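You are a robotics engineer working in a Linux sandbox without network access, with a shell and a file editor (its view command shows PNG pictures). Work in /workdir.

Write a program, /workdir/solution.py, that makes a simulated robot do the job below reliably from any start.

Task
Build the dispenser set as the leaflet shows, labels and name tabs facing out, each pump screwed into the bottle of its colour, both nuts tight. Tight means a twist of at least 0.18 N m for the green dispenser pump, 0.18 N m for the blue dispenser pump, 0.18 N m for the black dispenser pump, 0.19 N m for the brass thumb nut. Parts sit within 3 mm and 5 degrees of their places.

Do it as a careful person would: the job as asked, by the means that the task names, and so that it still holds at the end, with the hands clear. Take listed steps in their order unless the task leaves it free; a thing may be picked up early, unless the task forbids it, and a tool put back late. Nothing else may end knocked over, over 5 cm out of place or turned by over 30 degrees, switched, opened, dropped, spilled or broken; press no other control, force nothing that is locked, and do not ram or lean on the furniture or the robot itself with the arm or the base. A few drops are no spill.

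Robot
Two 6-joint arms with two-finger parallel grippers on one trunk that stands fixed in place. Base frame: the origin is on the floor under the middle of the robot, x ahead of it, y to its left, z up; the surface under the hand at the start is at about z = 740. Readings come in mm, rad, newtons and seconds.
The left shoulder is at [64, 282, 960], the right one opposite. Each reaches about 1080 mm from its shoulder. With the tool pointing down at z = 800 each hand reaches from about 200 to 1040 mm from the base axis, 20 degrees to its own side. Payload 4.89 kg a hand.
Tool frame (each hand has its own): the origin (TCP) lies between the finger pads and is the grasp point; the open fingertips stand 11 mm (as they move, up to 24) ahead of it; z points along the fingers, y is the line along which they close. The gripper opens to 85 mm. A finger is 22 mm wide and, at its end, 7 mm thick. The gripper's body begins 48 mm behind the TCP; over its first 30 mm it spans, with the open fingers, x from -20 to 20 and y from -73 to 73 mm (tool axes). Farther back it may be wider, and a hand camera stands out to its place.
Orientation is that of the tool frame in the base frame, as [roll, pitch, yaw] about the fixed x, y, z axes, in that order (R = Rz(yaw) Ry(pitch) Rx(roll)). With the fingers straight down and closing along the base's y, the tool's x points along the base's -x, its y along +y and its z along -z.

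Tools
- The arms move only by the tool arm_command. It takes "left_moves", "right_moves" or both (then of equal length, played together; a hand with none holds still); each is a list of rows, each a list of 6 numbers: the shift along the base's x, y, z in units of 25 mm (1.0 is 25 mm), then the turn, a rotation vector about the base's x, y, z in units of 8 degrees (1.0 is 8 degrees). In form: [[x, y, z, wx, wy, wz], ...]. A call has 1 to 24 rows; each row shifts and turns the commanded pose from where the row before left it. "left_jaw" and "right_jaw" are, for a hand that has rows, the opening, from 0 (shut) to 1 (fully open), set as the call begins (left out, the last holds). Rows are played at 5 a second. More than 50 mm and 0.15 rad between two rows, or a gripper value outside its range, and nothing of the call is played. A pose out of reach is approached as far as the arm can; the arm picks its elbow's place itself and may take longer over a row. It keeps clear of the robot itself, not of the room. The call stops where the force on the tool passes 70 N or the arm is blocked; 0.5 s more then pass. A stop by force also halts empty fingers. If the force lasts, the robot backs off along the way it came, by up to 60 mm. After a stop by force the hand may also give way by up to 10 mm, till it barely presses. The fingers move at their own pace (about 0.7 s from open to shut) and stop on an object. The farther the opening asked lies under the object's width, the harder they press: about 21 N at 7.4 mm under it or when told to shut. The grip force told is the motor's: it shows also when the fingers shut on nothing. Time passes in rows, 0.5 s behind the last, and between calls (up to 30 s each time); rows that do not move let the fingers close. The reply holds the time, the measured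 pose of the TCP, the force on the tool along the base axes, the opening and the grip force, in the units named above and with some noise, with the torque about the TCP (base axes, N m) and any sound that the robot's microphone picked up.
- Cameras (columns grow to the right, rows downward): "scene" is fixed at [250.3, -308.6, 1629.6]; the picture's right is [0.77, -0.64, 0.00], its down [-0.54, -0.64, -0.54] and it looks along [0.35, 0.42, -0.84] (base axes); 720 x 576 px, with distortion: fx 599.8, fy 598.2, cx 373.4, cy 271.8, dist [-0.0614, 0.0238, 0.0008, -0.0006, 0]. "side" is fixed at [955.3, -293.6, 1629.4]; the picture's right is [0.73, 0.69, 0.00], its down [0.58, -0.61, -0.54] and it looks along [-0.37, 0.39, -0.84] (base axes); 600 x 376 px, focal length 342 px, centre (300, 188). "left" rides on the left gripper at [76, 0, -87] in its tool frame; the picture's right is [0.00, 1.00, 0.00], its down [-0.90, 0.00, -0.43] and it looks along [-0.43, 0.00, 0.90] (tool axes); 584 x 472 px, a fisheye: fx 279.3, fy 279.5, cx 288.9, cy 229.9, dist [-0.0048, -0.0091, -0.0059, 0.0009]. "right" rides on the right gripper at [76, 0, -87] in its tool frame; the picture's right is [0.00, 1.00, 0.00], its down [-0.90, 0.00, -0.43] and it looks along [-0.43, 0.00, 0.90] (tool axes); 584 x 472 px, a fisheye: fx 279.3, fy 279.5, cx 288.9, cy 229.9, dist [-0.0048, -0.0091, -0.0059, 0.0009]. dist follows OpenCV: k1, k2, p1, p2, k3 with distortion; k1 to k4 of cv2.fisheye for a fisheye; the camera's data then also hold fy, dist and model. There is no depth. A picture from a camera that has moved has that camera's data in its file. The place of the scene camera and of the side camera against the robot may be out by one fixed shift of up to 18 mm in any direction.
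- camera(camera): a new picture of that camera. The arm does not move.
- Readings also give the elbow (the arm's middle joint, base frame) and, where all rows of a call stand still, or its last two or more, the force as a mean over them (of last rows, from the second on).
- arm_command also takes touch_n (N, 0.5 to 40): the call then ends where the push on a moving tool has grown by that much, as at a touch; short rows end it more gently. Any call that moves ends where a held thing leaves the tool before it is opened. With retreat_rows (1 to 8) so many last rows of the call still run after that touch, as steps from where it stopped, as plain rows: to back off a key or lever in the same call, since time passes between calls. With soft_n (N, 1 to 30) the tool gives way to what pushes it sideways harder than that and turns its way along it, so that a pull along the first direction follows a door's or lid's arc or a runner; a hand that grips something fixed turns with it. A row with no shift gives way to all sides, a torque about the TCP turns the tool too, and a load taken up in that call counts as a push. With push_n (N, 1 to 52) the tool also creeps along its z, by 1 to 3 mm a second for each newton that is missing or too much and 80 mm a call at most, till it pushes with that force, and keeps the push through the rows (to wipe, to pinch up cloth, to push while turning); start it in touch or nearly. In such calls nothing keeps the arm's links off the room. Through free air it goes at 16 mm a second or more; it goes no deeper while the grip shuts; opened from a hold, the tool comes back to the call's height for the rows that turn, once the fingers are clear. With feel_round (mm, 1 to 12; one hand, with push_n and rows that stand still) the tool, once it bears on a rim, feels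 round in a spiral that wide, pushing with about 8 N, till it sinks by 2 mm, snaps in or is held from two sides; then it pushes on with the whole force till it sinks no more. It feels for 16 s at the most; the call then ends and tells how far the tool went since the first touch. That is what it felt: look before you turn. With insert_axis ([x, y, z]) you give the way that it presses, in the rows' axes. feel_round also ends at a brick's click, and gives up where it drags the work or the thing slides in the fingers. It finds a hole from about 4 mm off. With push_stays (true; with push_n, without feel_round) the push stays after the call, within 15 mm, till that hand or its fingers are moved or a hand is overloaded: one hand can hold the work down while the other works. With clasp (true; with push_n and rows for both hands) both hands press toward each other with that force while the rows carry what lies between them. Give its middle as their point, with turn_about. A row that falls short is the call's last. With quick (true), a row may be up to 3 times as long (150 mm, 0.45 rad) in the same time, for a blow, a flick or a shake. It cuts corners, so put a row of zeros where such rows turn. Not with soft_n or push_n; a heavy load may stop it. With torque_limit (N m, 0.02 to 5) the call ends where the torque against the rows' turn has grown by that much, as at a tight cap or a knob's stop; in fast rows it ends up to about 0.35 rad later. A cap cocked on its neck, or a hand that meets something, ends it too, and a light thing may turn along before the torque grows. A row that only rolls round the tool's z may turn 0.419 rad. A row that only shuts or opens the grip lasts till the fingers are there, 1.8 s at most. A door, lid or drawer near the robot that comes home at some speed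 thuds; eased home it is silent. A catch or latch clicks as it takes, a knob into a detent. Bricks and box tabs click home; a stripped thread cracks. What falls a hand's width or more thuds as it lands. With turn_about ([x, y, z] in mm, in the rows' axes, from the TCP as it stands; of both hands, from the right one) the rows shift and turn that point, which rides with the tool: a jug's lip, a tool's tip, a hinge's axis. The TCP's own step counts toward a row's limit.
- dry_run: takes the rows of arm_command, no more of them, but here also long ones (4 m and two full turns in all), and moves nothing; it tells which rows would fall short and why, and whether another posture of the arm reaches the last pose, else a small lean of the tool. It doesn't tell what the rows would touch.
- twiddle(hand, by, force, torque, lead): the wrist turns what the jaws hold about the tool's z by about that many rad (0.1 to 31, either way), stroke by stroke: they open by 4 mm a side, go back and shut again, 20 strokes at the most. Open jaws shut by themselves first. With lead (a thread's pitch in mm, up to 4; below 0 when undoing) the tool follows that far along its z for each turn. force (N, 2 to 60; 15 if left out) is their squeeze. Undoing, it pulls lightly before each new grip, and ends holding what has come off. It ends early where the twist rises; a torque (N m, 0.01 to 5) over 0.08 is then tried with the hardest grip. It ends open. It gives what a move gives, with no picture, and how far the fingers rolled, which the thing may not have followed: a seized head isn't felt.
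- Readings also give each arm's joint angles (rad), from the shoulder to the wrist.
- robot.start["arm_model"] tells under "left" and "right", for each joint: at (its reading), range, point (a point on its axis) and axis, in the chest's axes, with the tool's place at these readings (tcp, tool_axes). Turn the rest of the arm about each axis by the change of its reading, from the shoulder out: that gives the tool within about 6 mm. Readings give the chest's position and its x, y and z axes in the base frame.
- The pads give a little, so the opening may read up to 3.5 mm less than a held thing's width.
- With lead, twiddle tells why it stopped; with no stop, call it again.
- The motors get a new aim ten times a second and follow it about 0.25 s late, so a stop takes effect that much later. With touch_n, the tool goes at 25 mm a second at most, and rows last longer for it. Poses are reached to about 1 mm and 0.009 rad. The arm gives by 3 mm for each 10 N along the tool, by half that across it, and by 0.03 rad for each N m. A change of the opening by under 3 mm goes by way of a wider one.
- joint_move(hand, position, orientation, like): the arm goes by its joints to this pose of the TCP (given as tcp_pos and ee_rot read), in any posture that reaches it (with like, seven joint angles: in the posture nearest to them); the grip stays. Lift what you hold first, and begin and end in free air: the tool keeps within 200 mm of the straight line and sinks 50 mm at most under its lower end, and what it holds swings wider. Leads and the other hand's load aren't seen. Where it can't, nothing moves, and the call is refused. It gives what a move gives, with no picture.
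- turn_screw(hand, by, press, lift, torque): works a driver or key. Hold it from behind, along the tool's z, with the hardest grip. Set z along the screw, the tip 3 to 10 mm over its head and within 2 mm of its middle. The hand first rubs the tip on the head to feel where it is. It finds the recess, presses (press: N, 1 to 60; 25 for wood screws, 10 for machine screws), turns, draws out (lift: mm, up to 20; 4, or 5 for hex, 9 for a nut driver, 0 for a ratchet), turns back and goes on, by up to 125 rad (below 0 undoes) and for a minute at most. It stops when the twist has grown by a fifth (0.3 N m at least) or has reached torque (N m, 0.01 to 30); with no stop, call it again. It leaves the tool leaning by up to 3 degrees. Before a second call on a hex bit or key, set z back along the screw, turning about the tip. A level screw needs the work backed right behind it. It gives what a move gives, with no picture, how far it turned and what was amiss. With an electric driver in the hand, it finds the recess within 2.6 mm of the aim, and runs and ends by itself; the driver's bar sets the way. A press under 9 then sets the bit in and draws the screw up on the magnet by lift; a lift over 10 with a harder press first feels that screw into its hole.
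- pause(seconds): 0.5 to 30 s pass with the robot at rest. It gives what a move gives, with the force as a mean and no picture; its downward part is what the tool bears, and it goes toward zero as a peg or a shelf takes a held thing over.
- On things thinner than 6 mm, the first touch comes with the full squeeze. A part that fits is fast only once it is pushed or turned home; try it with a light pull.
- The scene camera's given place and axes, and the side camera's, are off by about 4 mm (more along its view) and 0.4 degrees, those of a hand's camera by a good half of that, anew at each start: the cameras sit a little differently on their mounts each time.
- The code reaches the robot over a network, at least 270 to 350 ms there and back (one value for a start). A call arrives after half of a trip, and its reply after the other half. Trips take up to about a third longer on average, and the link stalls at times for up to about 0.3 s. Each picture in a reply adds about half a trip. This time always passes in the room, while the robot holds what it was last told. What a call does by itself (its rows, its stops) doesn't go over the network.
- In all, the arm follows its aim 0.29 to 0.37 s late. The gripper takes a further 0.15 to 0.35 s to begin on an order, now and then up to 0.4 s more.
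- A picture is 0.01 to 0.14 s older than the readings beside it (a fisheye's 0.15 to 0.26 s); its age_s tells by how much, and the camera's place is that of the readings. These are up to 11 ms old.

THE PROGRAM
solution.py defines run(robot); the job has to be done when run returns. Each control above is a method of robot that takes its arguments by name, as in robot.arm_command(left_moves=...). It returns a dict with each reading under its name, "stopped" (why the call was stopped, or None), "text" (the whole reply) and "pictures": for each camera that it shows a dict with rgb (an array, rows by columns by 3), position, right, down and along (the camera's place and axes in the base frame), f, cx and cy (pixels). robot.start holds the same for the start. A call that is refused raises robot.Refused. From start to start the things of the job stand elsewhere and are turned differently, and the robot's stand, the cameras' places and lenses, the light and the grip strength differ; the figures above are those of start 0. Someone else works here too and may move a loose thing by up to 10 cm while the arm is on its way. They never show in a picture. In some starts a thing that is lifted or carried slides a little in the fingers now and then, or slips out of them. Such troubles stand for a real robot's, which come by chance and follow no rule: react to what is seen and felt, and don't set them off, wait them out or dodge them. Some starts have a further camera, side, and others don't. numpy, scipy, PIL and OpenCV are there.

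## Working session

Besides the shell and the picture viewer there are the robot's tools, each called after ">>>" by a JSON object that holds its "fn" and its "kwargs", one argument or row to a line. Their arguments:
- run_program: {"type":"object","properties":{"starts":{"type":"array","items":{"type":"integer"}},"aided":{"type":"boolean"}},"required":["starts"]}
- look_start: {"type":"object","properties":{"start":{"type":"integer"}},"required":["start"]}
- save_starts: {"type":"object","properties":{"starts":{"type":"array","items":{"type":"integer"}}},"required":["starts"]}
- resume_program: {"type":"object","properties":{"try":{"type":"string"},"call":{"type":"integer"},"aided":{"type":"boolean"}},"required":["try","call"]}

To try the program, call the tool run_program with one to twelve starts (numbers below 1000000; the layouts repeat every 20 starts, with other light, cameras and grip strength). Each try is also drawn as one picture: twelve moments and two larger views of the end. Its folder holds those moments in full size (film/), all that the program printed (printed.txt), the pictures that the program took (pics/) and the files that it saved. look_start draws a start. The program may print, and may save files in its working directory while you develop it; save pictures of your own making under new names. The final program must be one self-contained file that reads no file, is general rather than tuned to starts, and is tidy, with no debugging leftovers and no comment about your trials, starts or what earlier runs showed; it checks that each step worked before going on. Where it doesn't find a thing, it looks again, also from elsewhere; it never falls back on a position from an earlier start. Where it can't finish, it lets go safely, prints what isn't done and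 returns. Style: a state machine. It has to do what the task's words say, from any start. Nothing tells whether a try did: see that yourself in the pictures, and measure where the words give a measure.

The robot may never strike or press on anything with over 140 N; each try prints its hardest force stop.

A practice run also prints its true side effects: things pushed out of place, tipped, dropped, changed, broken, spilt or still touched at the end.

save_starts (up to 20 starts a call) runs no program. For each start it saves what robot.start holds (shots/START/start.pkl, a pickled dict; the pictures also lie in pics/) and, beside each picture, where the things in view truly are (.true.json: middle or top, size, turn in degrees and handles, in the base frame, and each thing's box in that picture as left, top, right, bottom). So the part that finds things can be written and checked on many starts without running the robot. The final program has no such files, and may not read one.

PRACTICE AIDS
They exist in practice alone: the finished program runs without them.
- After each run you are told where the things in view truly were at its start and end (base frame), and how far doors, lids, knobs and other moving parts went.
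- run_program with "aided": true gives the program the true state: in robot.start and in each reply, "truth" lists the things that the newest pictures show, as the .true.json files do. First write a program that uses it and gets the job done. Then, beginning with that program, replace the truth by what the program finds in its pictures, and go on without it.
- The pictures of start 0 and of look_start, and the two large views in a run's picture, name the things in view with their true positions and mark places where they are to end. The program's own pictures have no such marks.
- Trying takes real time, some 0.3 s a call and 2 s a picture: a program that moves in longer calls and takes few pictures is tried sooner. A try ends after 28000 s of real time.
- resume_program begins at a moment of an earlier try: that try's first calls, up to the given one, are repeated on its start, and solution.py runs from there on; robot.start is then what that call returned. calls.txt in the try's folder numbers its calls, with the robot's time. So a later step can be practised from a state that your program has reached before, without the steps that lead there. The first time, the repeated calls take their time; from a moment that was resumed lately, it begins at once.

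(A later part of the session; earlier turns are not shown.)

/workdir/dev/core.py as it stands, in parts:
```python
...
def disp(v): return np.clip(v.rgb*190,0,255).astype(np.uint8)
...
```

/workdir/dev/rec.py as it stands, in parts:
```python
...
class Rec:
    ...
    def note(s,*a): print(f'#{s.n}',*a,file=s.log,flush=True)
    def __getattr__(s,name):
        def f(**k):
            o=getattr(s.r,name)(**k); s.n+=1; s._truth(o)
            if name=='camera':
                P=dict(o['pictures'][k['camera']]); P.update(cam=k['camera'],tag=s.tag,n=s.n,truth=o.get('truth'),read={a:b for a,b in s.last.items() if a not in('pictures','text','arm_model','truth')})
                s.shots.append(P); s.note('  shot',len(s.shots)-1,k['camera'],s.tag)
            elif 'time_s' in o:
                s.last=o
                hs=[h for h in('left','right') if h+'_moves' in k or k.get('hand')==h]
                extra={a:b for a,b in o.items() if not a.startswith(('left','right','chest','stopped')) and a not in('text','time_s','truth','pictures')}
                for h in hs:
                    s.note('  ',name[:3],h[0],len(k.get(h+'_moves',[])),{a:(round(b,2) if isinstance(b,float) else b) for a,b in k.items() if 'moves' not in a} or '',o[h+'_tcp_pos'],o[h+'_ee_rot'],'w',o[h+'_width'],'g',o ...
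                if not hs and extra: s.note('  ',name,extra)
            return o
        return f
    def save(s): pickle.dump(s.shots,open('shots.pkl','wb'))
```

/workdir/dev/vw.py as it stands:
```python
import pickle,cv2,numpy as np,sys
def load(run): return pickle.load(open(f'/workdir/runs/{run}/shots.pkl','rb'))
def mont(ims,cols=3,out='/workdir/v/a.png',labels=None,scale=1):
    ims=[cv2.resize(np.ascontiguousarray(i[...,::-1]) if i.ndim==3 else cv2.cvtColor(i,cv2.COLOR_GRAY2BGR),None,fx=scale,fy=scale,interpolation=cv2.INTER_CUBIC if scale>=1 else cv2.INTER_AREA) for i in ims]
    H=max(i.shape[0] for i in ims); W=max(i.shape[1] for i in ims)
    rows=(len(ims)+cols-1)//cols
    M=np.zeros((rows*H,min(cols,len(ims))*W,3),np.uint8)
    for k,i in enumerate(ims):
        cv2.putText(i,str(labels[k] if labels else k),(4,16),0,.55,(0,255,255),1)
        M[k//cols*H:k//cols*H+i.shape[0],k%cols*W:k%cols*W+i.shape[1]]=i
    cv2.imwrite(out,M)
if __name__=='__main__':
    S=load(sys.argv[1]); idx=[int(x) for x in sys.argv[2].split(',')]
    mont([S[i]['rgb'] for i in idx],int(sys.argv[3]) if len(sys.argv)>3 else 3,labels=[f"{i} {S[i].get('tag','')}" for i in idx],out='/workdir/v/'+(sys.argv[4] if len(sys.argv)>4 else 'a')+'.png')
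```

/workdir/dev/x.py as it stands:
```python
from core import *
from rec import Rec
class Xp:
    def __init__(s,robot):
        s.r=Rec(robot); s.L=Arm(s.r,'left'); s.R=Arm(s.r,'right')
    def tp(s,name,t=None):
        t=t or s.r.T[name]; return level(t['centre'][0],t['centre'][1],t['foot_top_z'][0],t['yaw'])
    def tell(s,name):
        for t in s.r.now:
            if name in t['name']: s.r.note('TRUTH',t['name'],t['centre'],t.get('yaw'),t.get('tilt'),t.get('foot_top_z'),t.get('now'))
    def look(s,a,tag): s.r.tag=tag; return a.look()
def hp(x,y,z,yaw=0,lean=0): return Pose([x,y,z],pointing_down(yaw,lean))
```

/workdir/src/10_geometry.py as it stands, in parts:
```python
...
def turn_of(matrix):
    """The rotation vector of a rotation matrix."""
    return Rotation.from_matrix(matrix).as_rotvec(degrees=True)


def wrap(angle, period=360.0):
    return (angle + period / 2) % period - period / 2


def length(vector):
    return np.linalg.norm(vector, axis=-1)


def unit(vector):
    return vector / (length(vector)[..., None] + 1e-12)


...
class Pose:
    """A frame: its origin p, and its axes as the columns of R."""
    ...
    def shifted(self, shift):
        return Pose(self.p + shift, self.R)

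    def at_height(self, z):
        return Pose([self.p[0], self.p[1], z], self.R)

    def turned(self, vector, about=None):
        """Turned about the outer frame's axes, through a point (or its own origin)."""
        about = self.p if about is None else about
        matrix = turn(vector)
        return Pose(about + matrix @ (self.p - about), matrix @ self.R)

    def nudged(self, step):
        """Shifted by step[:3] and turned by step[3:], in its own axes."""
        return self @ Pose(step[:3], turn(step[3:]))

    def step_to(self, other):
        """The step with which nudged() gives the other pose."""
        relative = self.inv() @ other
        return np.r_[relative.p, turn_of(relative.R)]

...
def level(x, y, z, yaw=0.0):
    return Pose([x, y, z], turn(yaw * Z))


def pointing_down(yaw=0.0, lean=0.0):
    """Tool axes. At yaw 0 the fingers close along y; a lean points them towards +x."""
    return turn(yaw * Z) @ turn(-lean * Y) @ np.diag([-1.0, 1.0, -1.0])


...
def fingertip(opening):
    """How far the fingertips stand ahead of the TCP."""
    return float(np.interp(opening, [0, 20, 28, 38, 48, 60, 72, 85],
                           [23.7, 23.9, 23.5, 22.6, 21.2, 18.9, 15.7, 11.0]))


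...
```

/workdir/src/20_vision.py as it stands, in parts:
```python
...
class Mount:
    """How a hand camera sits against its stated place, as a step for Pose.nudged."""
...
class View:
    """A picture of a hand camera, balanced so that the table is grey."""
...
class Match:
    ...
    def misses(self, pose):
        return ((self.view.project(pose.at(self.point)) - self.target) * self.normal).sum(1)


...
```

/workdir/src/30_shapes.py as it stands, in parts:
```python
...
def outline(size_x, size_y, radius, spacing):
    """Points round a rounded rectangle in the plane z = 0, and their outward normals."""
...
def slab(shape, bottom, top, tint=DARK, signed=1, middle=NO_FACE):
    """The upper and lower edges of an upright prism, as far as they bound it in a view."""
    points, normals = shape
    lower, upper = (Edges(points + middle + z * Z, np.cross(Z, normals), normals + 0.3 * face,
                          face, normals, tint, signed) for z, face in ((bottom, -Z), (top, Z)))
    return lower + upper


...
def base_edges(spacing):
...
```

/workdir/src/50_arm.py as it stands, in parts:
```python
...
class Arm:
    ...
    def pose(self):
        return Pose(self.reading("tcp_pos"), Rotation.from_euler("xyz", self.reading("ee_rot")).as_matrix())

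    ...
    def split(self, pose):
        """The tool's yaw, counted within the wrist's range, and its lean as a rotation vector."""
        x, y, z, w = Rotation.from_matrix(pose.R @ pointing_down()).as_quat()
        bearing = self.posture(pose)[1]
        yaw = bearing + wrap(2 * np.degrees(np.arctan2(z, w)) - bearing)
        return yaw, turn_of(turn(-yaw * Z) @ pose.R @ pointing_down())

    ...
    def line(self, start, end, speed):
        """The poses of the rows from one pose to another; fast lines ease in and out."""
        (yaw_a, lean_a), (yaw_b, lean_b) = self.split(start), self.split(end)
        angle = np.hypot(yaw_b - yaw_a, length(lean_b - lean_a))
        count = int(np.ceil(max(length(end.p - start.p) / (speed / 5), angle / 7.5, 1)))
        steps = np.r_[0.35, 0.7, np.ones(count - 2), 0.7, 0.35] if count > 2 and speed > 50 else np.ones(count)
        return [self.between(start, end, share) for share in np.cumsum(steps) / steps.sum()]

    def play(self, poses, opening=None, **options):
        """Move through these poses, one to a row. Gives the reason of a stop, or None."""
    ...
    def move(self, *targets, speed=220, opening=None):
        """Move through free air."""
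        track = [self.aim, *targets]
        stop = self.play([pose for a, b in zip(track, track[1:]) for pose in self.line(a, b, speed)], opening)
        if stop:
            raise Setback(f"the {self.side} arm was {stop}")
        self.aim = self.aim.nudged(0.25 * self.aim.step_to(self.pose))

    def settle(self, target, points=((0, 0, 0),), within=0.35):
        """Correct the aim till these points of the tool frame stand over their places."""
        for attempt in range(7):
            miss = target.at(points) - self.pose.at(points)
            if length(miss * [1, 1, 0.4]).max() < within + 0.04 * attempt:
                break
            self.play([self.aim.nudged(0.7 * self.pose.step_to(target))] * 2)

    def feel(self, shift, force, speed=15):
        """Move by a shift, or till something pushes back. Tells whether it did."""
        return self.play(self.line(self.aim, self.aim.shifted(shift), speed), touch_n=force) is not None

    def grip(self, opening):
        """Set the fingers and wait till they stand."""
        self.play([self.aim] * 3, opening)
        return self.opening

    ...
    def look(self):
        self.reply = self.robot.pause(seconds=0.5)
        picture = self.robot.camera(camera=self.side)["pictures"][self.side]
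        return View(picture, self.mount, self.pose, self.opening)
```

```bash
cd /workdir; grep -E "CAL|TRUTH|jaw': 0.0" runs/005*/log.txt | cut -c1-200; cat > dev/t6.py <<'E'
from core import *
from scipy.optimize import least_squares
L,M=pickle.load(open('../runs/004_start6/L.pkl','rb')); m=M['left']
idx=[0,1,3,4,5,6]
def fk(q):
    T=Pose(m['tcp'],np.array(m['tool_axes']).T)
    for k in range(5,-1,-1):
        j=idx[k]; T=T.turned(unit(np.array(m['axis'][j]))*np.degrees(q[k]-m['at'][j]),np.array(m['point'][j]))
    return T.shifted([0,0,960])
def ik(p,R):
    return least_squares(lambda q:fk(q).step_to(Pose(p,R))*[1,1,1,3,3,3],np.array(m['at'])[idx]).x
Q=2*np.pi/4096
q0=np.round(np.array(m['at'])[idx]/Q)
print(np.array(m['at'])[idx]/Q)
for l in L[:50]:
    qc=ik(l[0],l[1])/Q-q0; qm=ik(l[4],l[5])/Q-q0; qr=np.array(l[6])[idx]/Q-q0
    print(' | '.join('%6.1f %6.1f %4.0f'%x for x in zip(qc,qm,qr)))
E
cd dev; python3 t6.py | sed 's/  */ /g'
```

```text
#30 CAL [786.0, 0.3, 742.3] yaw -0.2 tilt 0.0 0.947075208913649 [-1.15  3.1   0.01 -0.33  0.13  0.1 ] [ 2.35  1.19 -1.83  0.11 -0.25 -0.08] [0.31, 0.28, 0.28, 0.25, 0.26, 0.25, 0.26, 0.23]
#40    arm l 3 {'left_jaw': 0.0} [712.2, 306.0, 839.7] [-3.136, 0.344, 1.569] w 37.6 g 40.1 F [0.21, -0.04, 0.33] T [-0.04, -0.02, 0.01]  
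#42 TRUTH lotion bottle [712.0, 301.0, 804.0] -90.0 0 [740.0, 868.0] None
#48 TRUTH lotion bottle [785.0, -71.0, 860.0] -90.0 0 [796.0, 924.0] None
#55 TRUTH lotion bottle [786.0, -72.0, 832.0] -90.0 0 [768.0, 897.0] None
#61 TRUTH lotion bottle [785.0, -72.0, 810.0] -91.0 0 [746.0, 874.0] None
#77    arm l 3 {'left_jaw': 0.0} [817.8, 328.5, 837.0] [-3.138, -0.002, -1.632] w 37.6 g 40.5 F [0.28, -0.15, 0.32] T [0.02, 0.04, 0.01]  
#79 TRUTH conditioner bottle [818.0, 329.0, 804.0] 86.0 0 [740.0, 868.0] None
#86 TRUTH conditioner bottle [787.0, 0.0, 860.0] -91.0 0 [796.0, 924.0] None
#91 TRUTH conditioner bottle [786.0, 0.0, 810.0] -91.0 0 [746.0, 874.0] None
#97 TRUTH conditioner bottle [786.0, 0.0, 810.0] -91.0 0 [746.0, 874.0] None
#106    arm l 3 {'left_jaw': 0.0} [484.8, 266.7, 829.8] [3.138, -0.002, 3.127] w 37.9 g 39.7 F [0.15, 0.09, 0.16] T [0.02, -0.01, 0.02]  
#108 TRUTH body wash bottle [485.0, 267.0, 804.0] -1.0 0 [740.0, 868.0] None
#115 TRUTH body wash bottle [787.0, 72.0, 861.0] -90.0 0 [797.0, 925.0] None
#127 TRUTH body wash bottle [785.0, 73.0, 810.0] -90.0 0 [746.0, 874.0] None
[ 119.81 131.3 1079.75 1210.93 1024. 119.7 ]
 9.1 8.6 8 | 93.8 94.7 95 | 224.9 226.0 226 | 318.7 320.5 320 | 0.3 0.3 0 | 9.3 8.8 8
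 9.1 8.7 8 | 99.8 100.9 101 | 227.6 228.4 228 | 327.3 329.2 329 | 0.3 0.3 0 | 9.3 8.9 8
 9.1 8.4 8 | 105.8 105.8 106 | 230.1 230.7 231 | 335.9 336.4 337 | 0.3 0.3 0 | 9.3 8.5 8
 9.1 8.7 8 | 112.0 111.9 112 | 232.6 233.4 233 | 344.4 345.2 344 | 0.3 0.3 0 | 9.3 8.8 8
 9.1 8.6 8 | 118.2 118.8 118 | 234.9 235.7 236 | 353.0 354.4 354 | 0.3 0.3 0 | 9.3 8.8 8
 9.1 8.7 8 | 124.5 125.0 125 | 237.2 237.0 237 | 361.5 362.0 363 | 0.3 0.3 0 | 9.3 8.8 8
 8.5 8.7 8 | 124.2 125.0 125 | 237.6 237.0 237 | 361.7 362.0 363 | 0.3 0.3 0 | 8.6 8.8 8
 7.9 6.8 6 | 124.0 124.4 124 | 238.0 238.3 239 | 361.9 362.6 363 | 0.3 0.3 0 | 8.0 7.0 6
 7.3 6.8 6 | 123.7 124.4 124 | 238.4 238.3 239 | 362.0 362.6 363 | 0.3 0.3 0 | 7.4 7.0 6
 6.7 6.1 6 | 123.5 123.3 123 | 238.8 239.9 240 | 362.2 363.0 363 | 0.3 0.3 0 | 6.8 6.3 6
 6.0 6.1 6 | 123.2 123.3 123 | 239.2 239.9 240 | 362.3 363.0 363 | 0.3 0.3 0 | 6.2 6.3 6
 5.4 5.2 5 | 123.0 124.1 124 | 239.6 238.8 239 | 362.5 362.8 363 | 0.3 0.3 0 | 5.6 5.3 5
 4.8 5.3 5 | 122.7 124.1 124 | 240.0 238.8 239 | 362.6 362.8 363 | 0.3 0.3 0 | 5.0 5.4 5
 4.2 4.4 4 | 122.5 122.9 123 | 240.4 240.7 241 | 362.8 363.5 364 | 0.3 0.3 0 | 4.4 4.5 4
 4.8 4.4 4 | 122.7 122.9 123 | 240.0 240.7 241 | 362.6 363.5 364 | 0.3 0.3 0 | 5.0 4.5 4
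 5.4 4.4 4 | 123.0 122.9 123 | 239.6 240.7 241 | 362.5 363.5 364 | 0.3 0.3 0 | 5.6 4.5 4
 6.0 6.2 6 | 123.2 123.3 123 | 239.2 239.6 240 | 362.3 362.8 363 | 0.3 0.3 0 | 6.2 6.4 6
 6.7 6.9 6 | 123.5 124.3 124 | 238.8 238.0 237 | 362.2 362.2 363 | 0.3 0.3 0 | 6.8 7.1 6
 7.3 8.0 7 | 123.7 123.8 124 | 238.4 239.0 239 | 362.0 362.7 363 | 0.3 0.3 0 | 7.4 8.2 7
 7.9 8.0 7 | 124.0 123.8 124 | 238.0 239.0 239 | 361.9 362.7 363 | 0.3 0.3 0 | 8.0 8.2 7
 8.5 9.8 10 | 124.2 124.6 124 | 237.6 237.5 237 | 361.7 362.0 363 | 0.3 0.3 0 | 8.6 10.0 10
 9.1 9.8 10 | 124.5 124.6 124 | 237.2 237.5 237 | 361.5 362.0 363 | 0.3 0.3 0 | 9.3 10.0 10
 8.9 9.8 10 | 125.2 124.6 124 | 236.0 237.5 237 | 361.1 362.0 363 | 0.3 0.3 0 | 9.1 10.0 10
 8.8 8.9 8 | 126.0 125.1 125 | 234.8 236.9 237 | 360.6 361.9 361 | 0.3 0.3 0 | 8.9 9.1 8
 8.6 8.7 8 | 126.7 126.5 126 | 233.6 234.3 234 | 360.2 360.8 360 | 0.3 0.3 0 | 8.7 8.8 8
 8.4 8.8 8 | 127.5 126.6 126 | 232.4 234.3 234 | 359.7 360.7 360 | 0.3 0.3 0 | 8.6 9.0 8
 8.2 8.6 8 | 128.2 127.6 127 | 231.2 231.8 232 | 359.2 359.3 359 | 0.3 0.3 0 | 8.4 8.8 8
 8.1 7.4 7 | 128.9 128.4 128 | 230.0 231.0 231 | 358.8 359.3 359 | 0.3 0.3 0 | 8.2 7.6 7
 8.2 8.8 8 | 128.2 127.8 127 | 231.2 231.5 232 | 359.2 359.2 359 | 0.3 0.3 0 | 8.4 9.0 8
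 8.4 8.8 8 | 127.5 127.8 127 | 232.4 231.5 232 | 359.7 359.2 359 | 0.3 0.3 0 | 8.6 9.0 8
 8.6 9.6 10 | 126.7 127.8 127 | 233.6 232.2 233 | 360.2 360.0 360 | 0.3 0.3 0 | 8.7 9.7 10
 8.8 9.1 8 | 126.0 126.7 126 | 234.8 233.8 234 | 360.6 360.4 360 | 0.3 0.3 0 | 8.9 9.3 8
 8.9 9.1 8 | 125.2 126.7 126 | 236.0 233.8 234 | 361.1 360.4 360 | 0.3 0.3 0 | 9.1 9.3 8
 9.1 9.1 8 | 124.5 124.9 125 | 237.2 236.6 236 | 361.5 361.3 361 | 0.3 0.3 0 | 9.3 9.3 8
 10.4 9.9 10 | 121.3 122.1 121 | 237.5 233.6 234 | 362.7 355.6 356 | 2.0 0.3 0 | 13.4 10.0 10
 0.4 -0.4 -1 | 126.1 125.7 126 | 239.5 239.9 240 | 376.2 376.3 376 | -7.0 -7.6 -7 | 3.8 0.5 1
 1.3 1.6 2 | 121.7 122.8 123 | 261.6 260.0 260 | 399.3 397.5 398 | -12.0 -11.4 -12 | 2.3 2.5 4
 1.2 0.9 1 | 122.6 122.4 121 | 262.7 262.3 262 | 404.5 403.1 404 | -0.3 0.5 0 | 4.8 1.8 2
 -3.1 -4.4 -4 | 128.6 128.6 128 | 262.7 262.4 262 | 415.4 416.7 417 | -6.9 -6.7 -7 | 2.4 2.3 3
 0.7 0.1 1 | 126.6 126.0 125 | 266.7 265.2 266 | 415.0 412.3 413 | -2.7 -2.8 -2 | 8.9 6.8 6
 8.7 6.4 6 | 120.1 120.0 119 | 272.5 272.7 273 | 421.8 422.4 423 | 11.6 7.9 8 | 28.4 25.5 25
 1.5 2.6 2 | 124.3 122.5 123 | 258.0 259.3 260 | 400.4 401.8 402 | 7.3 8.7 8 | 37.0 35.4 34
 -11.0 -10.7 -10 | 126.1 125.2 125 | 252.1 252.6 254 | 398.0 398.0 398 | -2.4 -1.0 -1 | 30.0 28.6 29
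 -8.6 -8.7 -9 | 116.8 117.2 117 | 266.4 262.5 262 | 411.5 404.0 406 | 4.5 4.6 5 | 26.8 25.4 25
 -4.4 -3.8 -4 | 107.9 106.8 107 | 262.1 264.4 265 | 396.3 400.3 400 | 0.3 1.2 1 | 29.1 29.6 30
 -20.6 -19.2 -19 | 106.5 104.8 104 | 259.1 260.1 260 | 394.3 395.0 395 | -17.5 -15.7 -16 | 19.2 21.5 21
 -22.6 -22.7 -24 | 100.4 99.8 100 | 253.8 253.6 254 | 389.9 388.2 389 | -26.9 -27.2 -27 | 25.1 23.8 25
 -35.2 -33.9 -35 | 94.7 93.1 93 | 262.3 264.0 264 | 395.3 395.8 395 | -32.6 -31.9 -32 | 4.1 6.8 7
 -31.8 -30.8 -31 | 85.0 84.1 84 | 273.3 272.1 273 | 401.9 397.2 399 | -20.6 -20.0 -21 | 20.2 20.2 20
 -42.5 -42.1 -42 | 82.6 82.1 82 | 280.9 280.5 281 | 405.8 404.4 404 | -26.8 -28.2 -29 | 18.1 14.9 16
```

```bash
cd /workdir/dev; python3 - <<'E'
import re
s=open('rec.py').read()
s=s.replace("s.shots.append(P); s.note","P.pop('rgb'); s.shots.append(P)\n                with open('meta.pkl','ab') as fh: pickle.dump(P,fh)\n                s.note")
s=s.replace("    def save(s): pickle.dump(s.shots,open('shots.pkl','wb'))","    def save(s): pass")
open('rec.py','w').write(s)
s=open('vw.py').read()
s=s.replace("def load(run): return pickle.load(open(f'/workdir/runs/{run}/shots.pkl','rb'))",'''import glob,os
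class Lazy(dict):
    def __missing__(s,k):
        if k=='rgb': return cv2.imread(s['file'])[...,::-1]
        raise KeyError(k)
def load(run):
    d=glob.glob(f'/workdir/runs/{run}*')[0]
    if os.path.exists(d+'/shots.pkl'): return pickle.load(open(d+'/shots.pkl','rb'))
    S=[]
    with open(d+'/meta.pkl','rb') as f:
        while f.peek(1): S.append(Lazy(pickle.load(f)))
    fs=sorted(glob.glob(d+'/pics/*.png'),key=lambda x:int(os.path.basename(x).split('_')[0]))[-len(S):]
    for P,f in zip(S,fs): P['file']=f
    return S''')
open('vw.py','w').write(s)
E
cat > t7.py <<'E'
from core import *
import json,os
from scipy.optimize import least_squares
M={'left':Mount(),'right':Mount()}; V=[]
NOM=Pose([75.8,0,-86.8],np.array([[0,1,0],[-0.9026,0,-0.4304],[-0.4304,0,0.9026]]).T)
for f in sorted(glob.glob('../runs/005_start6/pics/*.png'))[4:12]:
    P=json.load(open(f[:-3]+'json')); P['rgb']=cv2.imread(f)[...,::-1]; h=os.path.basename(f)[4:-4]
    tool=Pose(P['position'],np.array([P[k] for k in('right','down','along')]).T)@NOM.inv()
    V.append(View(P,M[h],tool,85))
E=base_edges(3)
f=Fit(E,level(786,0,740),V,[10,10,10,0,0,5],(8,6,4,3,2,2),list(M.values())); print(f.pose,f.doubt)
f=Fit(E,level(786,0,740),V,[10,10,0,0,0,0],(8,6,4,3,2,2),list(M.values())); B=f.pose; print(B,[m.error for m in M.values()])
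for v in V:
    g=Fit(E,B,[v],[10,10,10,5,5,5]); m=g.matches[0]; r=m.misses(g.pose)
    out=(abs(m.point[:,1])>140)|(m.point[:,0]>30)|(m.point[:,0]<-90); sl=~out&(m.point[:,0]<-60); pk=~out&~sl
    g2=Fit(E,B,[v],[10,10,10,0,0,5])
    print(B.step_to(g.pose),B.step_to(g2.pose),np.median(abs(r)).round(2),[(float(np.median(r[k]).round(2)),float((1.5*np.median(abs(r[k]-np.median(r[k])))).round(2))) for k in(out,sl,pk)])
E
python3 t7.py
```

```text
[786.0, 0.3, 742.3] yaw -0.2 tilt 0.0 [0.03 0.16 0.24 0.   0.   0.16]
[786.0, 0.4, 740.0] yaw 0.0 tilt 0.0 [array([-0.86, -0.26,  1.46, -0.81,  0.14, -0.06]), array([ 2.34, -2.  , -0.41, -0.32, -0.18, -0.24])]
[-0.16  0.21  0.23  0.09 -0.   -0.03] [-0.16  0.2   0.18  0.    0.   -0.04] 0.29 [(0.03, 0.4), (0.35, 0.36), (0.06, 0.45)]
[ 0.12  0.3  -0.3   0.57 -0.06 -0.  ] [ 0.09  0.15 -0.22  0.    0.   -0.04] 0.23 [(-0.02, 0.24), (0.21, 0.26), (0.06, 0.41)]
[-0.01  0.76 -0.19 -0.48 -0.09 -0.07] [-0.05  0.85  0.05  0.    0.   -0.04] 0.23 [(-0.01, 0.19), (0.24, 0.28), (0.07, 0.44)]
[ 0.15  0.11  0.4  -0.1  -0.27 -0.04] [-0.08  0.17  0.5   0.    0.    0.01] 0.27 [(0.17, 0.3), (0.23, 0.21), (0.04, 0.51)]
[-0.06 -0.25  0.03  0.11 -0.42  0.05] [-0.25 -0.22 -0.01  0.    0.    0.04] 0.22 [(0.08, 0.22), (0.23, 0.15), (-0.02, 0.35)]
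[ 0.15 -0.19 -0.58  0.51 -0.78 -0.05] [-0.16 -0.35 -0.58  0.    0.   -0.08] 0.2 [(0.01, 0.16), (0.09, 0.29), (0.03, 0.41)]
[ 0.3  -0.41 -0.39 -0.68 -0.55 -0.04] [ 0.05 -0.22 -0.09  0.    0.    0.02] 0.22 [(0.01, 0.19), (0.12, 0.31), (-0.01, 0.42)]
[ 0.28 -0.35  0.36 -0.02 -0.4   0.03] [-0.05 -0.3   0.5   0.    0.    0.03] 0.21 [(0.05, 0.21), (0.16, 0.23), (-0.11, 0.53)]
```

```bash
cd /workdir/dev; cat > t8.py <<'E'
exec(open('t7.py').read().split('E=base_edges')[0])
B=level(786,0,740)
def model(d):
    e=slab(outline(125,294,0,6),0,30,[-0.6,-0.2,1.0],middle=-30.5*X); 
    e.point+= np.c_[np.where(e.other_face[:,0]>.5,d[0],0)+np.where(e.other_face[:,0]<-.5,d[1],0),e.other_face[:,1]*d[2],0*e.point[:,0]]
    for k in(-1,0,1):
        p=rim(outline(40.4,51,17,2),[0,k*(72+d[3]),30]); n=p.out; a=np.degrees(np.arctan2(abs(n[:,1]),abs(n[:,0])))
        p.point+=n*np.interp(a,[0,15,30,45,60,75,90],d[4:11])[:,None]; e+=p
        p=rim(outline(6.6,55.6,0,3),[-79+d[11],k*(72+d[3]),30]); p.point+=p.out*[d[12],d[13],0]; e+=p
    return e
E=model(np.zeros(14)); f=Fit(E,B,V,[10,10,10,0,0,5],(8,6,4,3,2,2),list(M.values()))
ids=[np.array([np.argmin(length(E.point-p)) for p in m.point]) for m in f.matches]
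def res(x):
    M['left'].error=x[:6]; M['right'].error=x[6:12]; P=level(786+x[12],x[13],740+x[14],x[15]); e=model(x[16:30])
    for v in V:
        k=np.zeros(5) if len(x)==30 else x[30:35] if v.mount is M['left'] else x[35:40]
        v.focal=np.array([279.3,279.5])+k[:2]; v.centre=np.array([288.9,229.9])+k[2:4]; v.dist[0]=-0.0048+k[4]*.01
    for m,i in zip(f.matches,ids): m.point=e.point[i]
    return np.concatenate([m.misses(P) for m in f.matches])
for n in(30,40):
    r=least_squares(res,np.zeros(n),loss='cauchy',f_scale=.3); x=r.x
    print(x[:6],x[6:12],x[12:16],'\n',x[16:30],x[30:],np.median(abs(r.fun)))
P=np.concatenate([m.point for m in f.matches]); k=(abs(P[:,0])<22)&(abs(P[:,1])<100); q=abs(np.c_[P[k,0],wrap(P[k,1],72)]); a=np.degrees(np.arctan2(q[:,1],q[:,0])).round(0)
for u in np.unique(a): print(u,q[a==u].mean(0),np.median(r.fun[k][a==u]).round(2),end='; ')
E
python3 t8.py
```

```text
[-0.84  2.88  0.64 -0.31  0.06  0.1 ] [ 2.69  0.99 -1.15  0.15 -0.36 -0.04] [-0.37  0.18  2.09 -0.23] 
 [ 0.2   0.53 -0.11  0.42 -0.18 -0.15  0.04  0.07  0.08 -0.03 -0.03  0.51 -0.19 -0.05] [] 0.18528005352088006
[-0.57  2.63  1.78 -0.08  0.51  0.01] [ 2.54  0.68  1.47  0.35 -0.22 -0.17] [-0.19  0.35  2.42 -0.06] 
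 [ 0.35  0.15  0.58  0.7  -0.1  -0.05  0.15  0.19  0.19  0.08  0.07  0.25 -0.19  0.03] [-2.11 -2.29  2.14 -1.92 -0.17 -3.74 -4.68  0.25 -1.95  0.12] 0.1742030861956555
0.0 [20.1  0. ] -0.02; 2.0 [20.1  0.7] -0.01; 3.0 [20.1   1.19] -0.02; 5.0 [20.1   1.89] -0.02; 7.0 [20.1   2.59] -0.01; 9.0 [20.1   3.08] -0.03; 11.0 [20.1   3.78] -0.02; 13.0 [20.1   4.48] -0.02; 14.0 [20.1   4.97] -0.02; 16.0 [20.1   5.67] -0.01; 18.0 [20.1   6.36] 0.01; 19.0 [20.1   6.86] -0.0; 21.0 [20.1   7.56] -0.03; 22.0 [20.1   8.25] 0.01; 24.0 [20.08  8.82] 0.02; 25.0 [20.08  9.52] 0.09; 27.0 [20.08 10.22] 0.04; 29.0 [19.86 10.86] -0.01; 30.0 [19.86 11.55] 0.02; 32.0 [19.86 12.25] 0.03; 34.0 [19.41 12.86] -0.03; 35.0 [19.41 13.55] -0.0; 36.0 [19.41 14.25] -0.05; 38.0 [18.77 14.81] -0.03; 40.0 [18.77 15.51] 0.05; 41.0 [18.77 16.21] 0.01; 43.0 [17.88 16.68] 0.0; 44.0 [17.88 17.37] 0.03; 45.0 [17.88 18.07] 0.02; 48.0 [16.72 18.39] -0.02; 49.0 [16.72 19.09] -0.0; 50.0 [16.72 19.79] 0.0; 52.0 [15.35 19.96] 0.03; 53.0 [15.35 20.65] 0.02; 54.0 [15.35 21.35] 0.03; 57.0 [13.8  21.33] 0.0; 58.0 [13.8  22.03] 0.03; 59.0 [13.8  22.73] 0.04; 62.0 [12.09 22.86] 0.0; 63.0 [12.09 23.91] 0.02; 66.0 [10.24 23.44] -0.03; 67.0 [10.24 24.14] 0.09; 68.0 [10.24 24.84] -0.03; 71.0 [ 8.29 24.13] -0.02; 72.0 [ 8.29 25.17] -0.01; 76.0 [ 6.28 25.3 ] -0.0; 80.0 [ 4.23 24.84] 0.03; 81.0 [ 4.23 25.89] 0.02; 84.0 [ 2.4  24.87] 0.0; 85.0 [ 2.4  25.92] 0.01; 88.0 [ 0.8  25.57] -0.01; 
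```

```bash
cd /workdir/dev; cat > t9.py <<'E'
exec(open('t8.py').read().split('for n in(30,40)')[0])
r=least_squares(res,np.zeros(30),loss='cauchy',f_scale=.3); x=r.x; res(x); P=level(786+x[12],x[13],740+x[14],x[15])
ims=[]
for m in [f.matches[i] for i in (0,1,4,5)]:
    im=cv2.resize(disp(m.view)[:380,80:520],None,fx=2,fy=2,interpolation=cv2.INTER_CUBIC); mm=m.misses(P)
    for t,n,e in zip(m.target,m.normal,mm):
        a=(t-[80,0])*2; b=a-n*e*25; cv2.line(im,tuple(a.astype(int)),tuple(b.astype(int)),(255,0,0))
    ims.append(im)
mont(ims,2)
E
python3 t9.py
```

```text
(no output)
```

View /workdir/v/a.png

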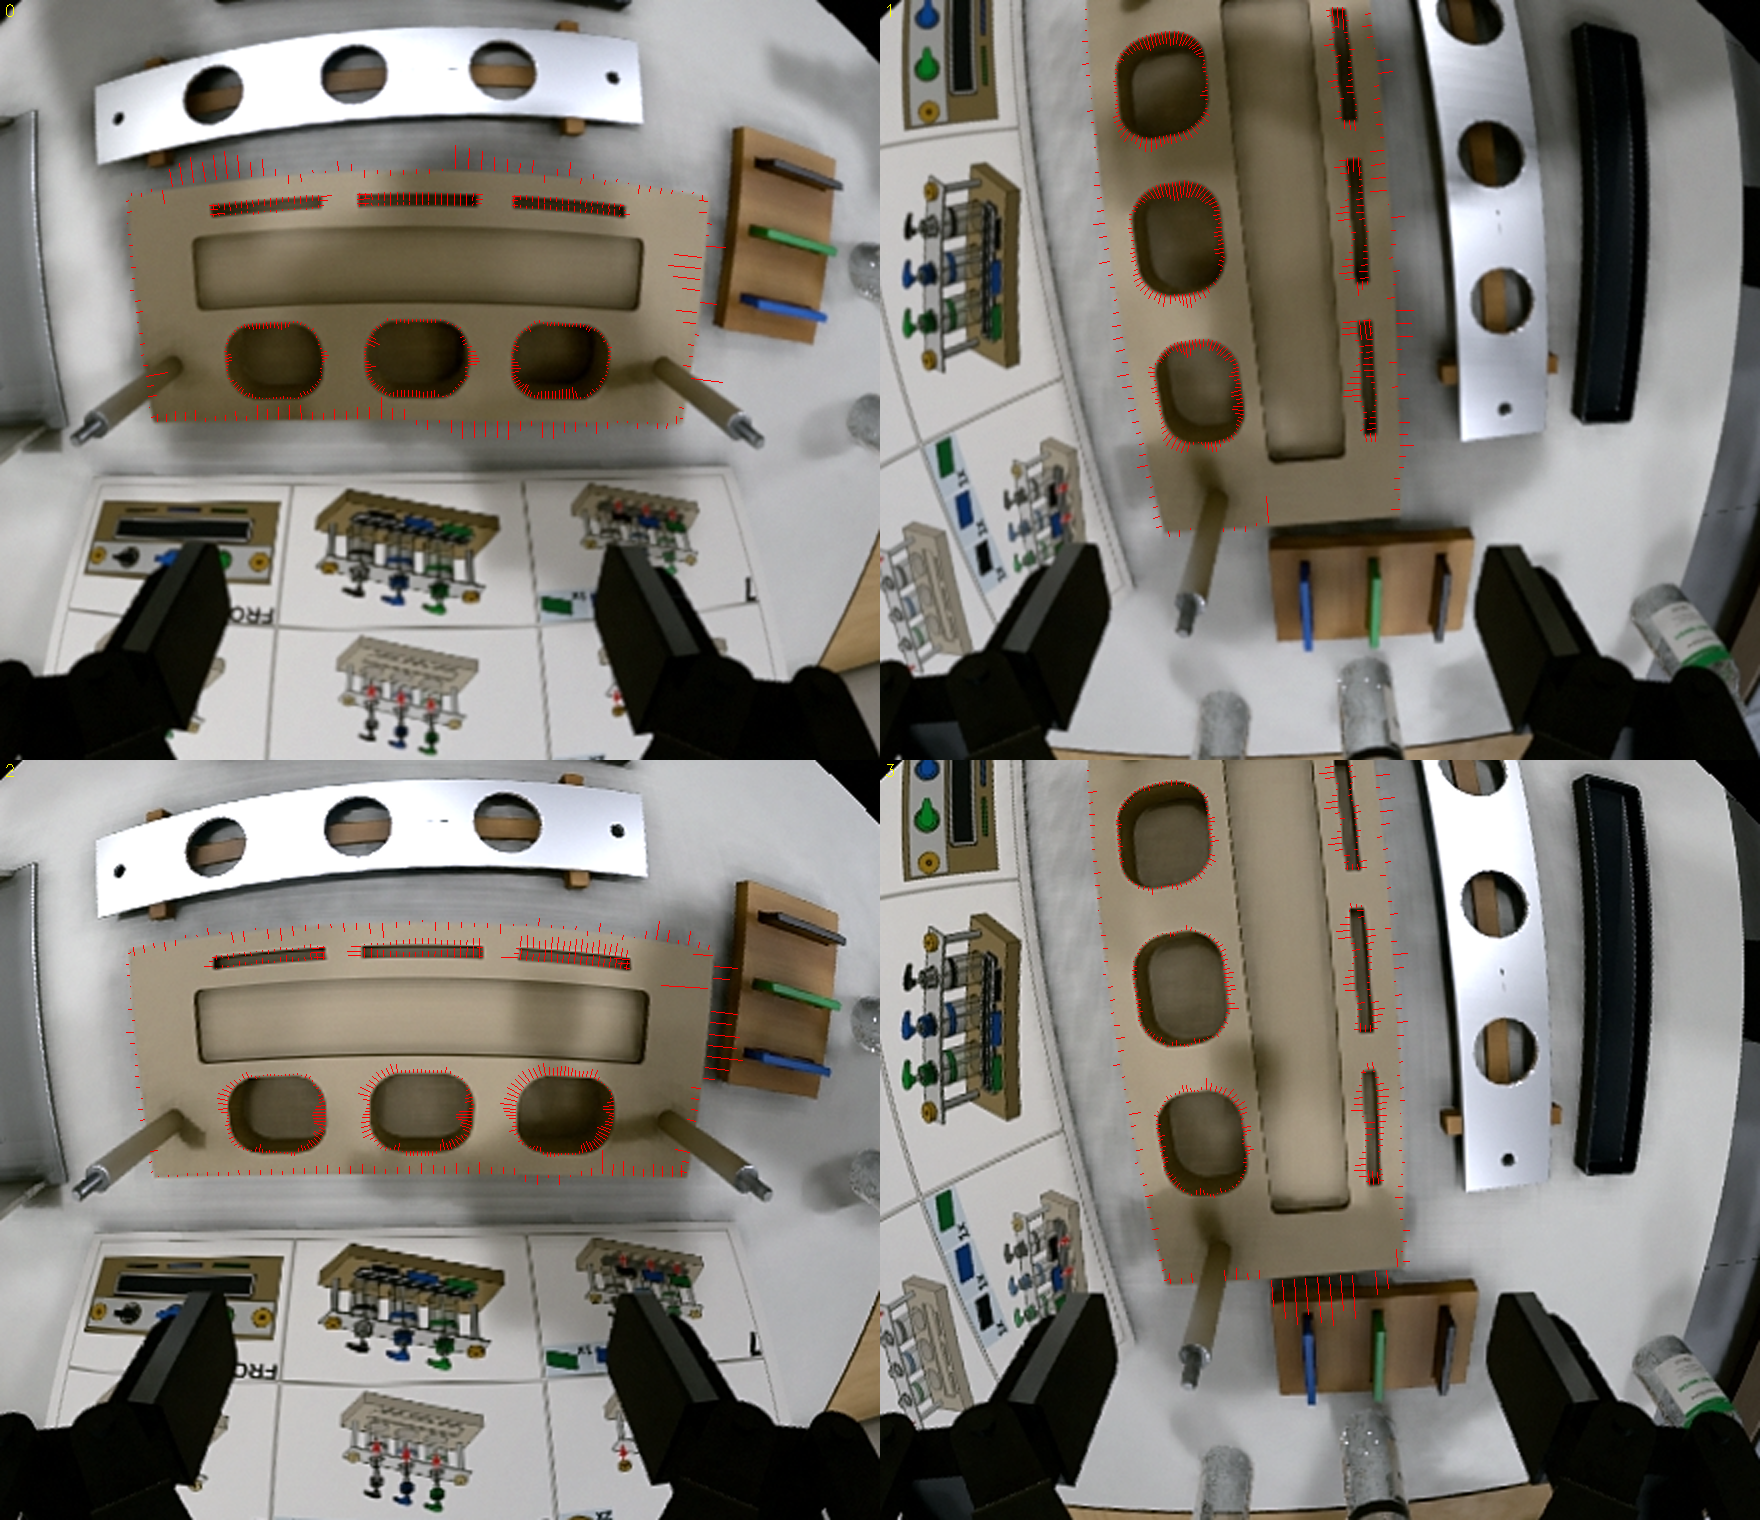

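```bash
cd /workdir; python3 - <<'E'
s=open('src/50_arm.py').read()
a=s.index('    def settle'); b=s.index('    def feel')
s=s[:a]+'''    def settle(self, target, points=((0, 0, 0),), within=0.4):
        """Correct the aim till these points of the tool frame stand over their places.

        The arm ignores tiny moves, so each correction rides on a small hop.
        """
        for attempt in range(6):
            miss = (target.at(points) - self.pose.at(points)) * [1, 1, 0]
            if length(miss).max() < within + 0.06 * attempt:
                break
            gain = 0.8 if attempt == 0 else 0.5
            aim = self.aim.shifted(gain * miss.mean(0))
            if len(points) > 1:
                aim = aim.turned(0.5 * turn_of(target.R @ self.pose.R.T) * Z, aim.at(points).mean(0))
            self.play([aim.shifted(3 * Z), aim, aim])

'''+s[b:]
open('src/50_arm.py','w').write(s)
E
cat > solution.py <<'E'
import sys; sys.path.insert(0,'/workdir/dev')
from x import *
def run(robot):
    x=Xp(robot); L,R=x.L,x.R
    B=level(786,0,740); V=[]
    for a,sg in ((R,-1),(L,1)):
        a.move(a.aim.at_height(1050),opening=0)
        for p in (hp(0,sg*130,260,-sg*25),hp(0,-sg*50,260,sg*35),hp(-30,0,170,0,25),hp(-45,0,80,80),hp(-45,0,80,-80),hp(-45,0,80,15)):
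            a.move(B@p); V.append(x.look(a,'cal'))
        a.move(B@hp(-47,0,62)); a.feel(-20*Z,3); a.move(B@hp(-47,0,62),B@hp(-79,36,62,90)); a.feel(-20*Z,3)
        a.move(a.aim.at_height(1000),hp(500,sg*350,1050))
    f=Fit(base_edges(4),B,V,[10,10,10,0,0,5],(8,6,4,3,2,2),[L.mount,R.mount]); B=f.pose
    x.r.note('CAL',B,f.quality,f.doubt,L.mount.error,R.mount.error,[round(float(np.median(abs(m.misses(f.pose)))),2) for m in f.matches])
    del V,f
    for name,y,lean,h in (('lotion bottle',-72,20,100),('conditioner bottle',0,0,97),('body wash bottle',72,0,97)):
        P=x.tp(name); flip=0 if abs(P.yaw)<100 else 180
        G=Pose([0,0,h-15],pointing_down(flip,lean)).nudged([0,0,-15,0,0,0])
        L.move((P@G).at_height(1000),opening=56); L.move((P@G).shifted(65*Z))
        L.feel(-65*Z,5,25); L.settle(P@G); L.grip(0)
        T=B@level(0,y,35,-90)
        L.move(L.aim.at_height(1000),(T@G).at_height(1000).shifted(-60*X),(T@G).shifted([-60,0,20]),(T@G).shifted(20*Z))
        L.move(T@G,speed=25); L.settle(T@G,[G.inv().p]); L.feel(-40*Z,4)
        L.grip(52); L.move(L.aim.at_height(930)); x.look(L,'after'); x.tell(name)
        L.move(hp(650,200,1000,L.split(L.aim)[0]))
    name='locking bar'; P=x.tp(name); G=Pose([0,0,2+fingertip(48)-9],pointing_down(0))
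    L.move((P@G).at_height(1000),opening=64); L.move((P@G).shifted(50*Z)); x.look(L,'over'); L.feel(-50*Z,5,25); L.settle(P@G); L.grip(0); x.look(L,'held')
    T=B@level(0,0,145,-90)
    L.move(L.aim.at_height(920),(T@G).at_height(920),T@G); x.look(L,'hover'); R.move(hp(680,-90,940,20,25)); x.look(R,'hover'); x.tell(name)
E
```

```text
(no output)
```

>>> {"fn": "run_program", "kwargs": {
  "starts": [26],
  "aided": true
}}

```text
start 26: the program ran to its end; ended at 240 s after 110 calls; force stops 0; side effects: disp bar is still touched; picture: runs/006_start26/film.png
truly, at the start (base frame, mm): body wash bottle middle [485.0, 267.0, 804.0], turned -1.0 degrees; green name tab middle [707.0, 212.0, 759.0], turned -92.0 degrees; conditioner bottle middle [818.0, 329.0, 804.0], turned 86.0 degrees; blue name tab middle [747.0, 210.0, 759.0], turned -92.0 degrees; lotion bottle middle [712.0, 301.0, 804.0], turned -90.0 degrees; black name tab middle [667.0, 213.0, 759.0], turned -92.0 degrees; locking bar middle [641.0, -31.0, 756.0], turned -87.0 degrees; drip trough middle [568.0, 1.0, 748.0], turned -91.0 degrees; green dispenser pump middle [795.0, -275.0, 811.0], turned -90.0 degrees; blue dispenser pump middle [655.0, -275.0, 811.0], turned -90.0 degrees; black dispenser pump middle [725.0, -275.0, 811.0], turned -90.0 degrees; brass thumb nut middle [527.0, -278.0, 747.0], turned 128.0 degrees; brass thumb nut middle [508.0, -219.0, 747.0], turned 134.0 degrees; blue dispenser pump head middle [655.0, -280.0, 896.0], slid to -0.0 (shut 0.0, open 11.0); black dispenser pump head middle [725.0, -280.0, 896.0], slid to -0.0 (shut 0.0, open 11.0); green dispenser pump head middle [795.0, -280.0, 896.0], slid to -0.0 (shut 0.0, open 11.0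)
truly, at the end (base frame, mm): body wash bottle middle [785.0, 72.0, 810.0], turned -90.0 degrees; green name tab middle [707.0, 212.0, 759.0], turned -92.0 degrees; conditioner bottle middle [785.0, 0.0, 810.0], turned -88.0 degrees; blue name tab middle [747.0, 210.0, 759.0], turned -92.0 degrees; lotion bottle middle [786.0, -72.0, 810.0], turned -90.0 degrees; black name tab middle [667.0, 213.0, 759.0], turned -92.0 degrees; locking bar middle [785.0, 1.0, 888.0], turned -90.0 degrees; drip trough middle [568.0, 1.0, 748.0], turned -91.0 degrees; green dispenser pump middle [795.0, -275.0, 811.0], turned -90.0 degrees; blue dispenser pump middle [655.0, -275.0, 811.0], turned -90.0 degrees; black dispenser pump middle [725.0, -275.0, 811.0], turned -90.0 degrees; brass thumb nut middle [527.0, -278.0, 747.0], turned 128.0 degrees; brass thumb nut middle [508.0, -219.0, 747.0], turned 134.0 degrees; dispenser stand middle [755.0, 0.0, 805.0], turned -90.0 degrees; leaflet middle [956.0, -4.0, 873.0], turned -89.0 degrees; blue dispenser pump head middle [655.0, -280.0, 896.0], slid to -0.0 (shut 0.0, open 11.0)
truly, parts that move: blue dispenser pump head slides from 0 (shut) to 11 (open) mm: -0 at the start, -0 to -0 on the way, -0 at the end; black dispenser pump head slides from 0 (shut) to 11 (open) mm: -0 at the start, -0 to -0 on the way, -0 at the end; green dispenser pump head slides from 0 (shut) to 11 (open) mm: -0 at the start, -0 to -0 on the way, -0 at the end
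```

```bash
cd /workdir; grep -E "CAL|TRUTH|touch_n" runs/006*/log.txt | cut -c1-230;  grep shot runs/006*/log.txt | tail -7; python3 dev/vw.py 006 9,14,15,16,17,18 3
```

```text
#21    arm r 7 {'touch_n': 3} [740.1, 0.2, 789.8] [-3.14, -0.002, -3.14] w 0.1 g 15.6 F [0.0, 0.2, 1.1] T [0.01, -0.02, -0.01] stopped in row 6 (right hand): the force on the tool changed by as much as was asked; the commanded pos
#23    arm r 7 {'touch_n': 3} [706.7, 35.9, 795.8] [3.136, 0.0, -1.569] w 0.1 g 19.2 F [0.0, 0.2, 0.1] T [0.0, 0.03, -0.01] stopped in row 4 (right hand): the force on the tool changed by as much as was asked; the commanded pose n
#45    arm l 7 {'touch_n': 3} [738.7, 0.2, 790.2] [3.14, 0.002, -3.138] w 0.0 g 16.1 F [-0.7, 0.4, 0.6] T [0.01, 0.03, -0.02] stopped in row 7 (left hand): the force on the tool changed by as much as was asked; the commanded pose 
#47    arm l 7 {'touch_n': 3} [708.1, 35.5, 795.8] [-3.136, -0.002, -1.576] w 0.0 g 21.2 F [0.1, 0.1, 0.2] T [0.0, 0.01, -0.01] stopped in row 4 (left hand): the force on the tool changed by as much as was asked; the commanded pos
#48 CAL [785.8, -0.2, 741.2] yaw -0.0 tilt 0.0 0.936183395291202 [0.03 0.05 0.13 0.   0.   0.04] [ 1.28 -0.54  3.09 -0.25  0.29 -0.07] [ 3.63 -1.96 -3.69 -0.46 -0.05  0.11] [0.22, 0.26, 0.35, 0.51, 0.5, 0.2, 0.29, 0.23, 0.34, 0.5,
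#51    arm l 13 {'touch_n': 5} [711.6, 307.3, 839.1] [3.14, 0.351, 1.569] w 56.0 g 0.1 F [-0.4, 0.9, -0.1] T [-0.02, 0.01, -0.01]  
#56    arm l 14 {'touch_n': 4} [785.6, -66.5, 845.1] [3.14, 0.351, 1.569] w 37.7 g 25.7 F [0.3, 0.4, 1.4] T [0.0, -0.04, 0.05] stopped in row 13 (left hand): the force on the tool changed by as much as was asked; the commanded pos
#60 TRUTH lotion bottle [786.0, -72.0, 810.0] -90.0 0 [746.0, 874.0] None
#65    arm l 13 {'touch_n': 5} [818.2, 329.0, 837.0] [-3.14, 0.0, -1.641] w 56.2 g 0.1 F [-0.4, 0.2, -0.2] T [0.01, -0.03, 0.0]  
#71    arm l 14 {'touch_n': 4} [785.4, 0.1, 861.3] [3.14, 0.0, 1.571] w 37.8 g 25.4 F [0.4, 0.3, 0.3] T [0.02, 0.02, -0.01] stopped in row 7 (left hand): the force on the tool changed by as much as was asked; the commanded pose no
#75 TRUTH conditioner bottle [785.0, 0.0, 810.0] -88.0 0 [746.0, 874.0] None
#79    arm l 13 {'touch_n': 5} [484.5, 266.4, 836.9] [-3.14, -0.002, 3.122] w 55.7 g 0.1 F [-0.3, -0.6, 0.6] T [-0.02, 0.0, 0.03]  
#88    arm l 14 {'touch_n': 4} [786.1, 71.8, 865.2] [-3.14, -0.003, 1.574] w 37.4 g 25.9 F [0.0, -0.4, 0.1] T [-0.01, 0.01, -0.01] stopped in row 6 (left hand): the force on the tool changed by as much as was asked; the commanded 
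#92 TRUTH body wash bottle [785.0, 72.0, 810.0] -90.0 0 [746.0, 874.0] None
#98    arm l 10 {'touch_n': 5} [640.5, -31.2, 767.9] [3.138, 0.002, 1.618] w 64.2 g 0.1 F [-0.3, 0.3, 0.4] T [0.0, 0.0, 0.0]  
#110 TRUTH locking bar [785.0, 1.0, 888.0] -90.0 0 [886.0, 890.0] None
#60   shot 12 left after
#75   shot 13 left after
#92   shot 14 left after
#97   shot 15 left over
#104   shot 16 left held
#107   shot 17 left hover
#110   shot 18 right hover
```

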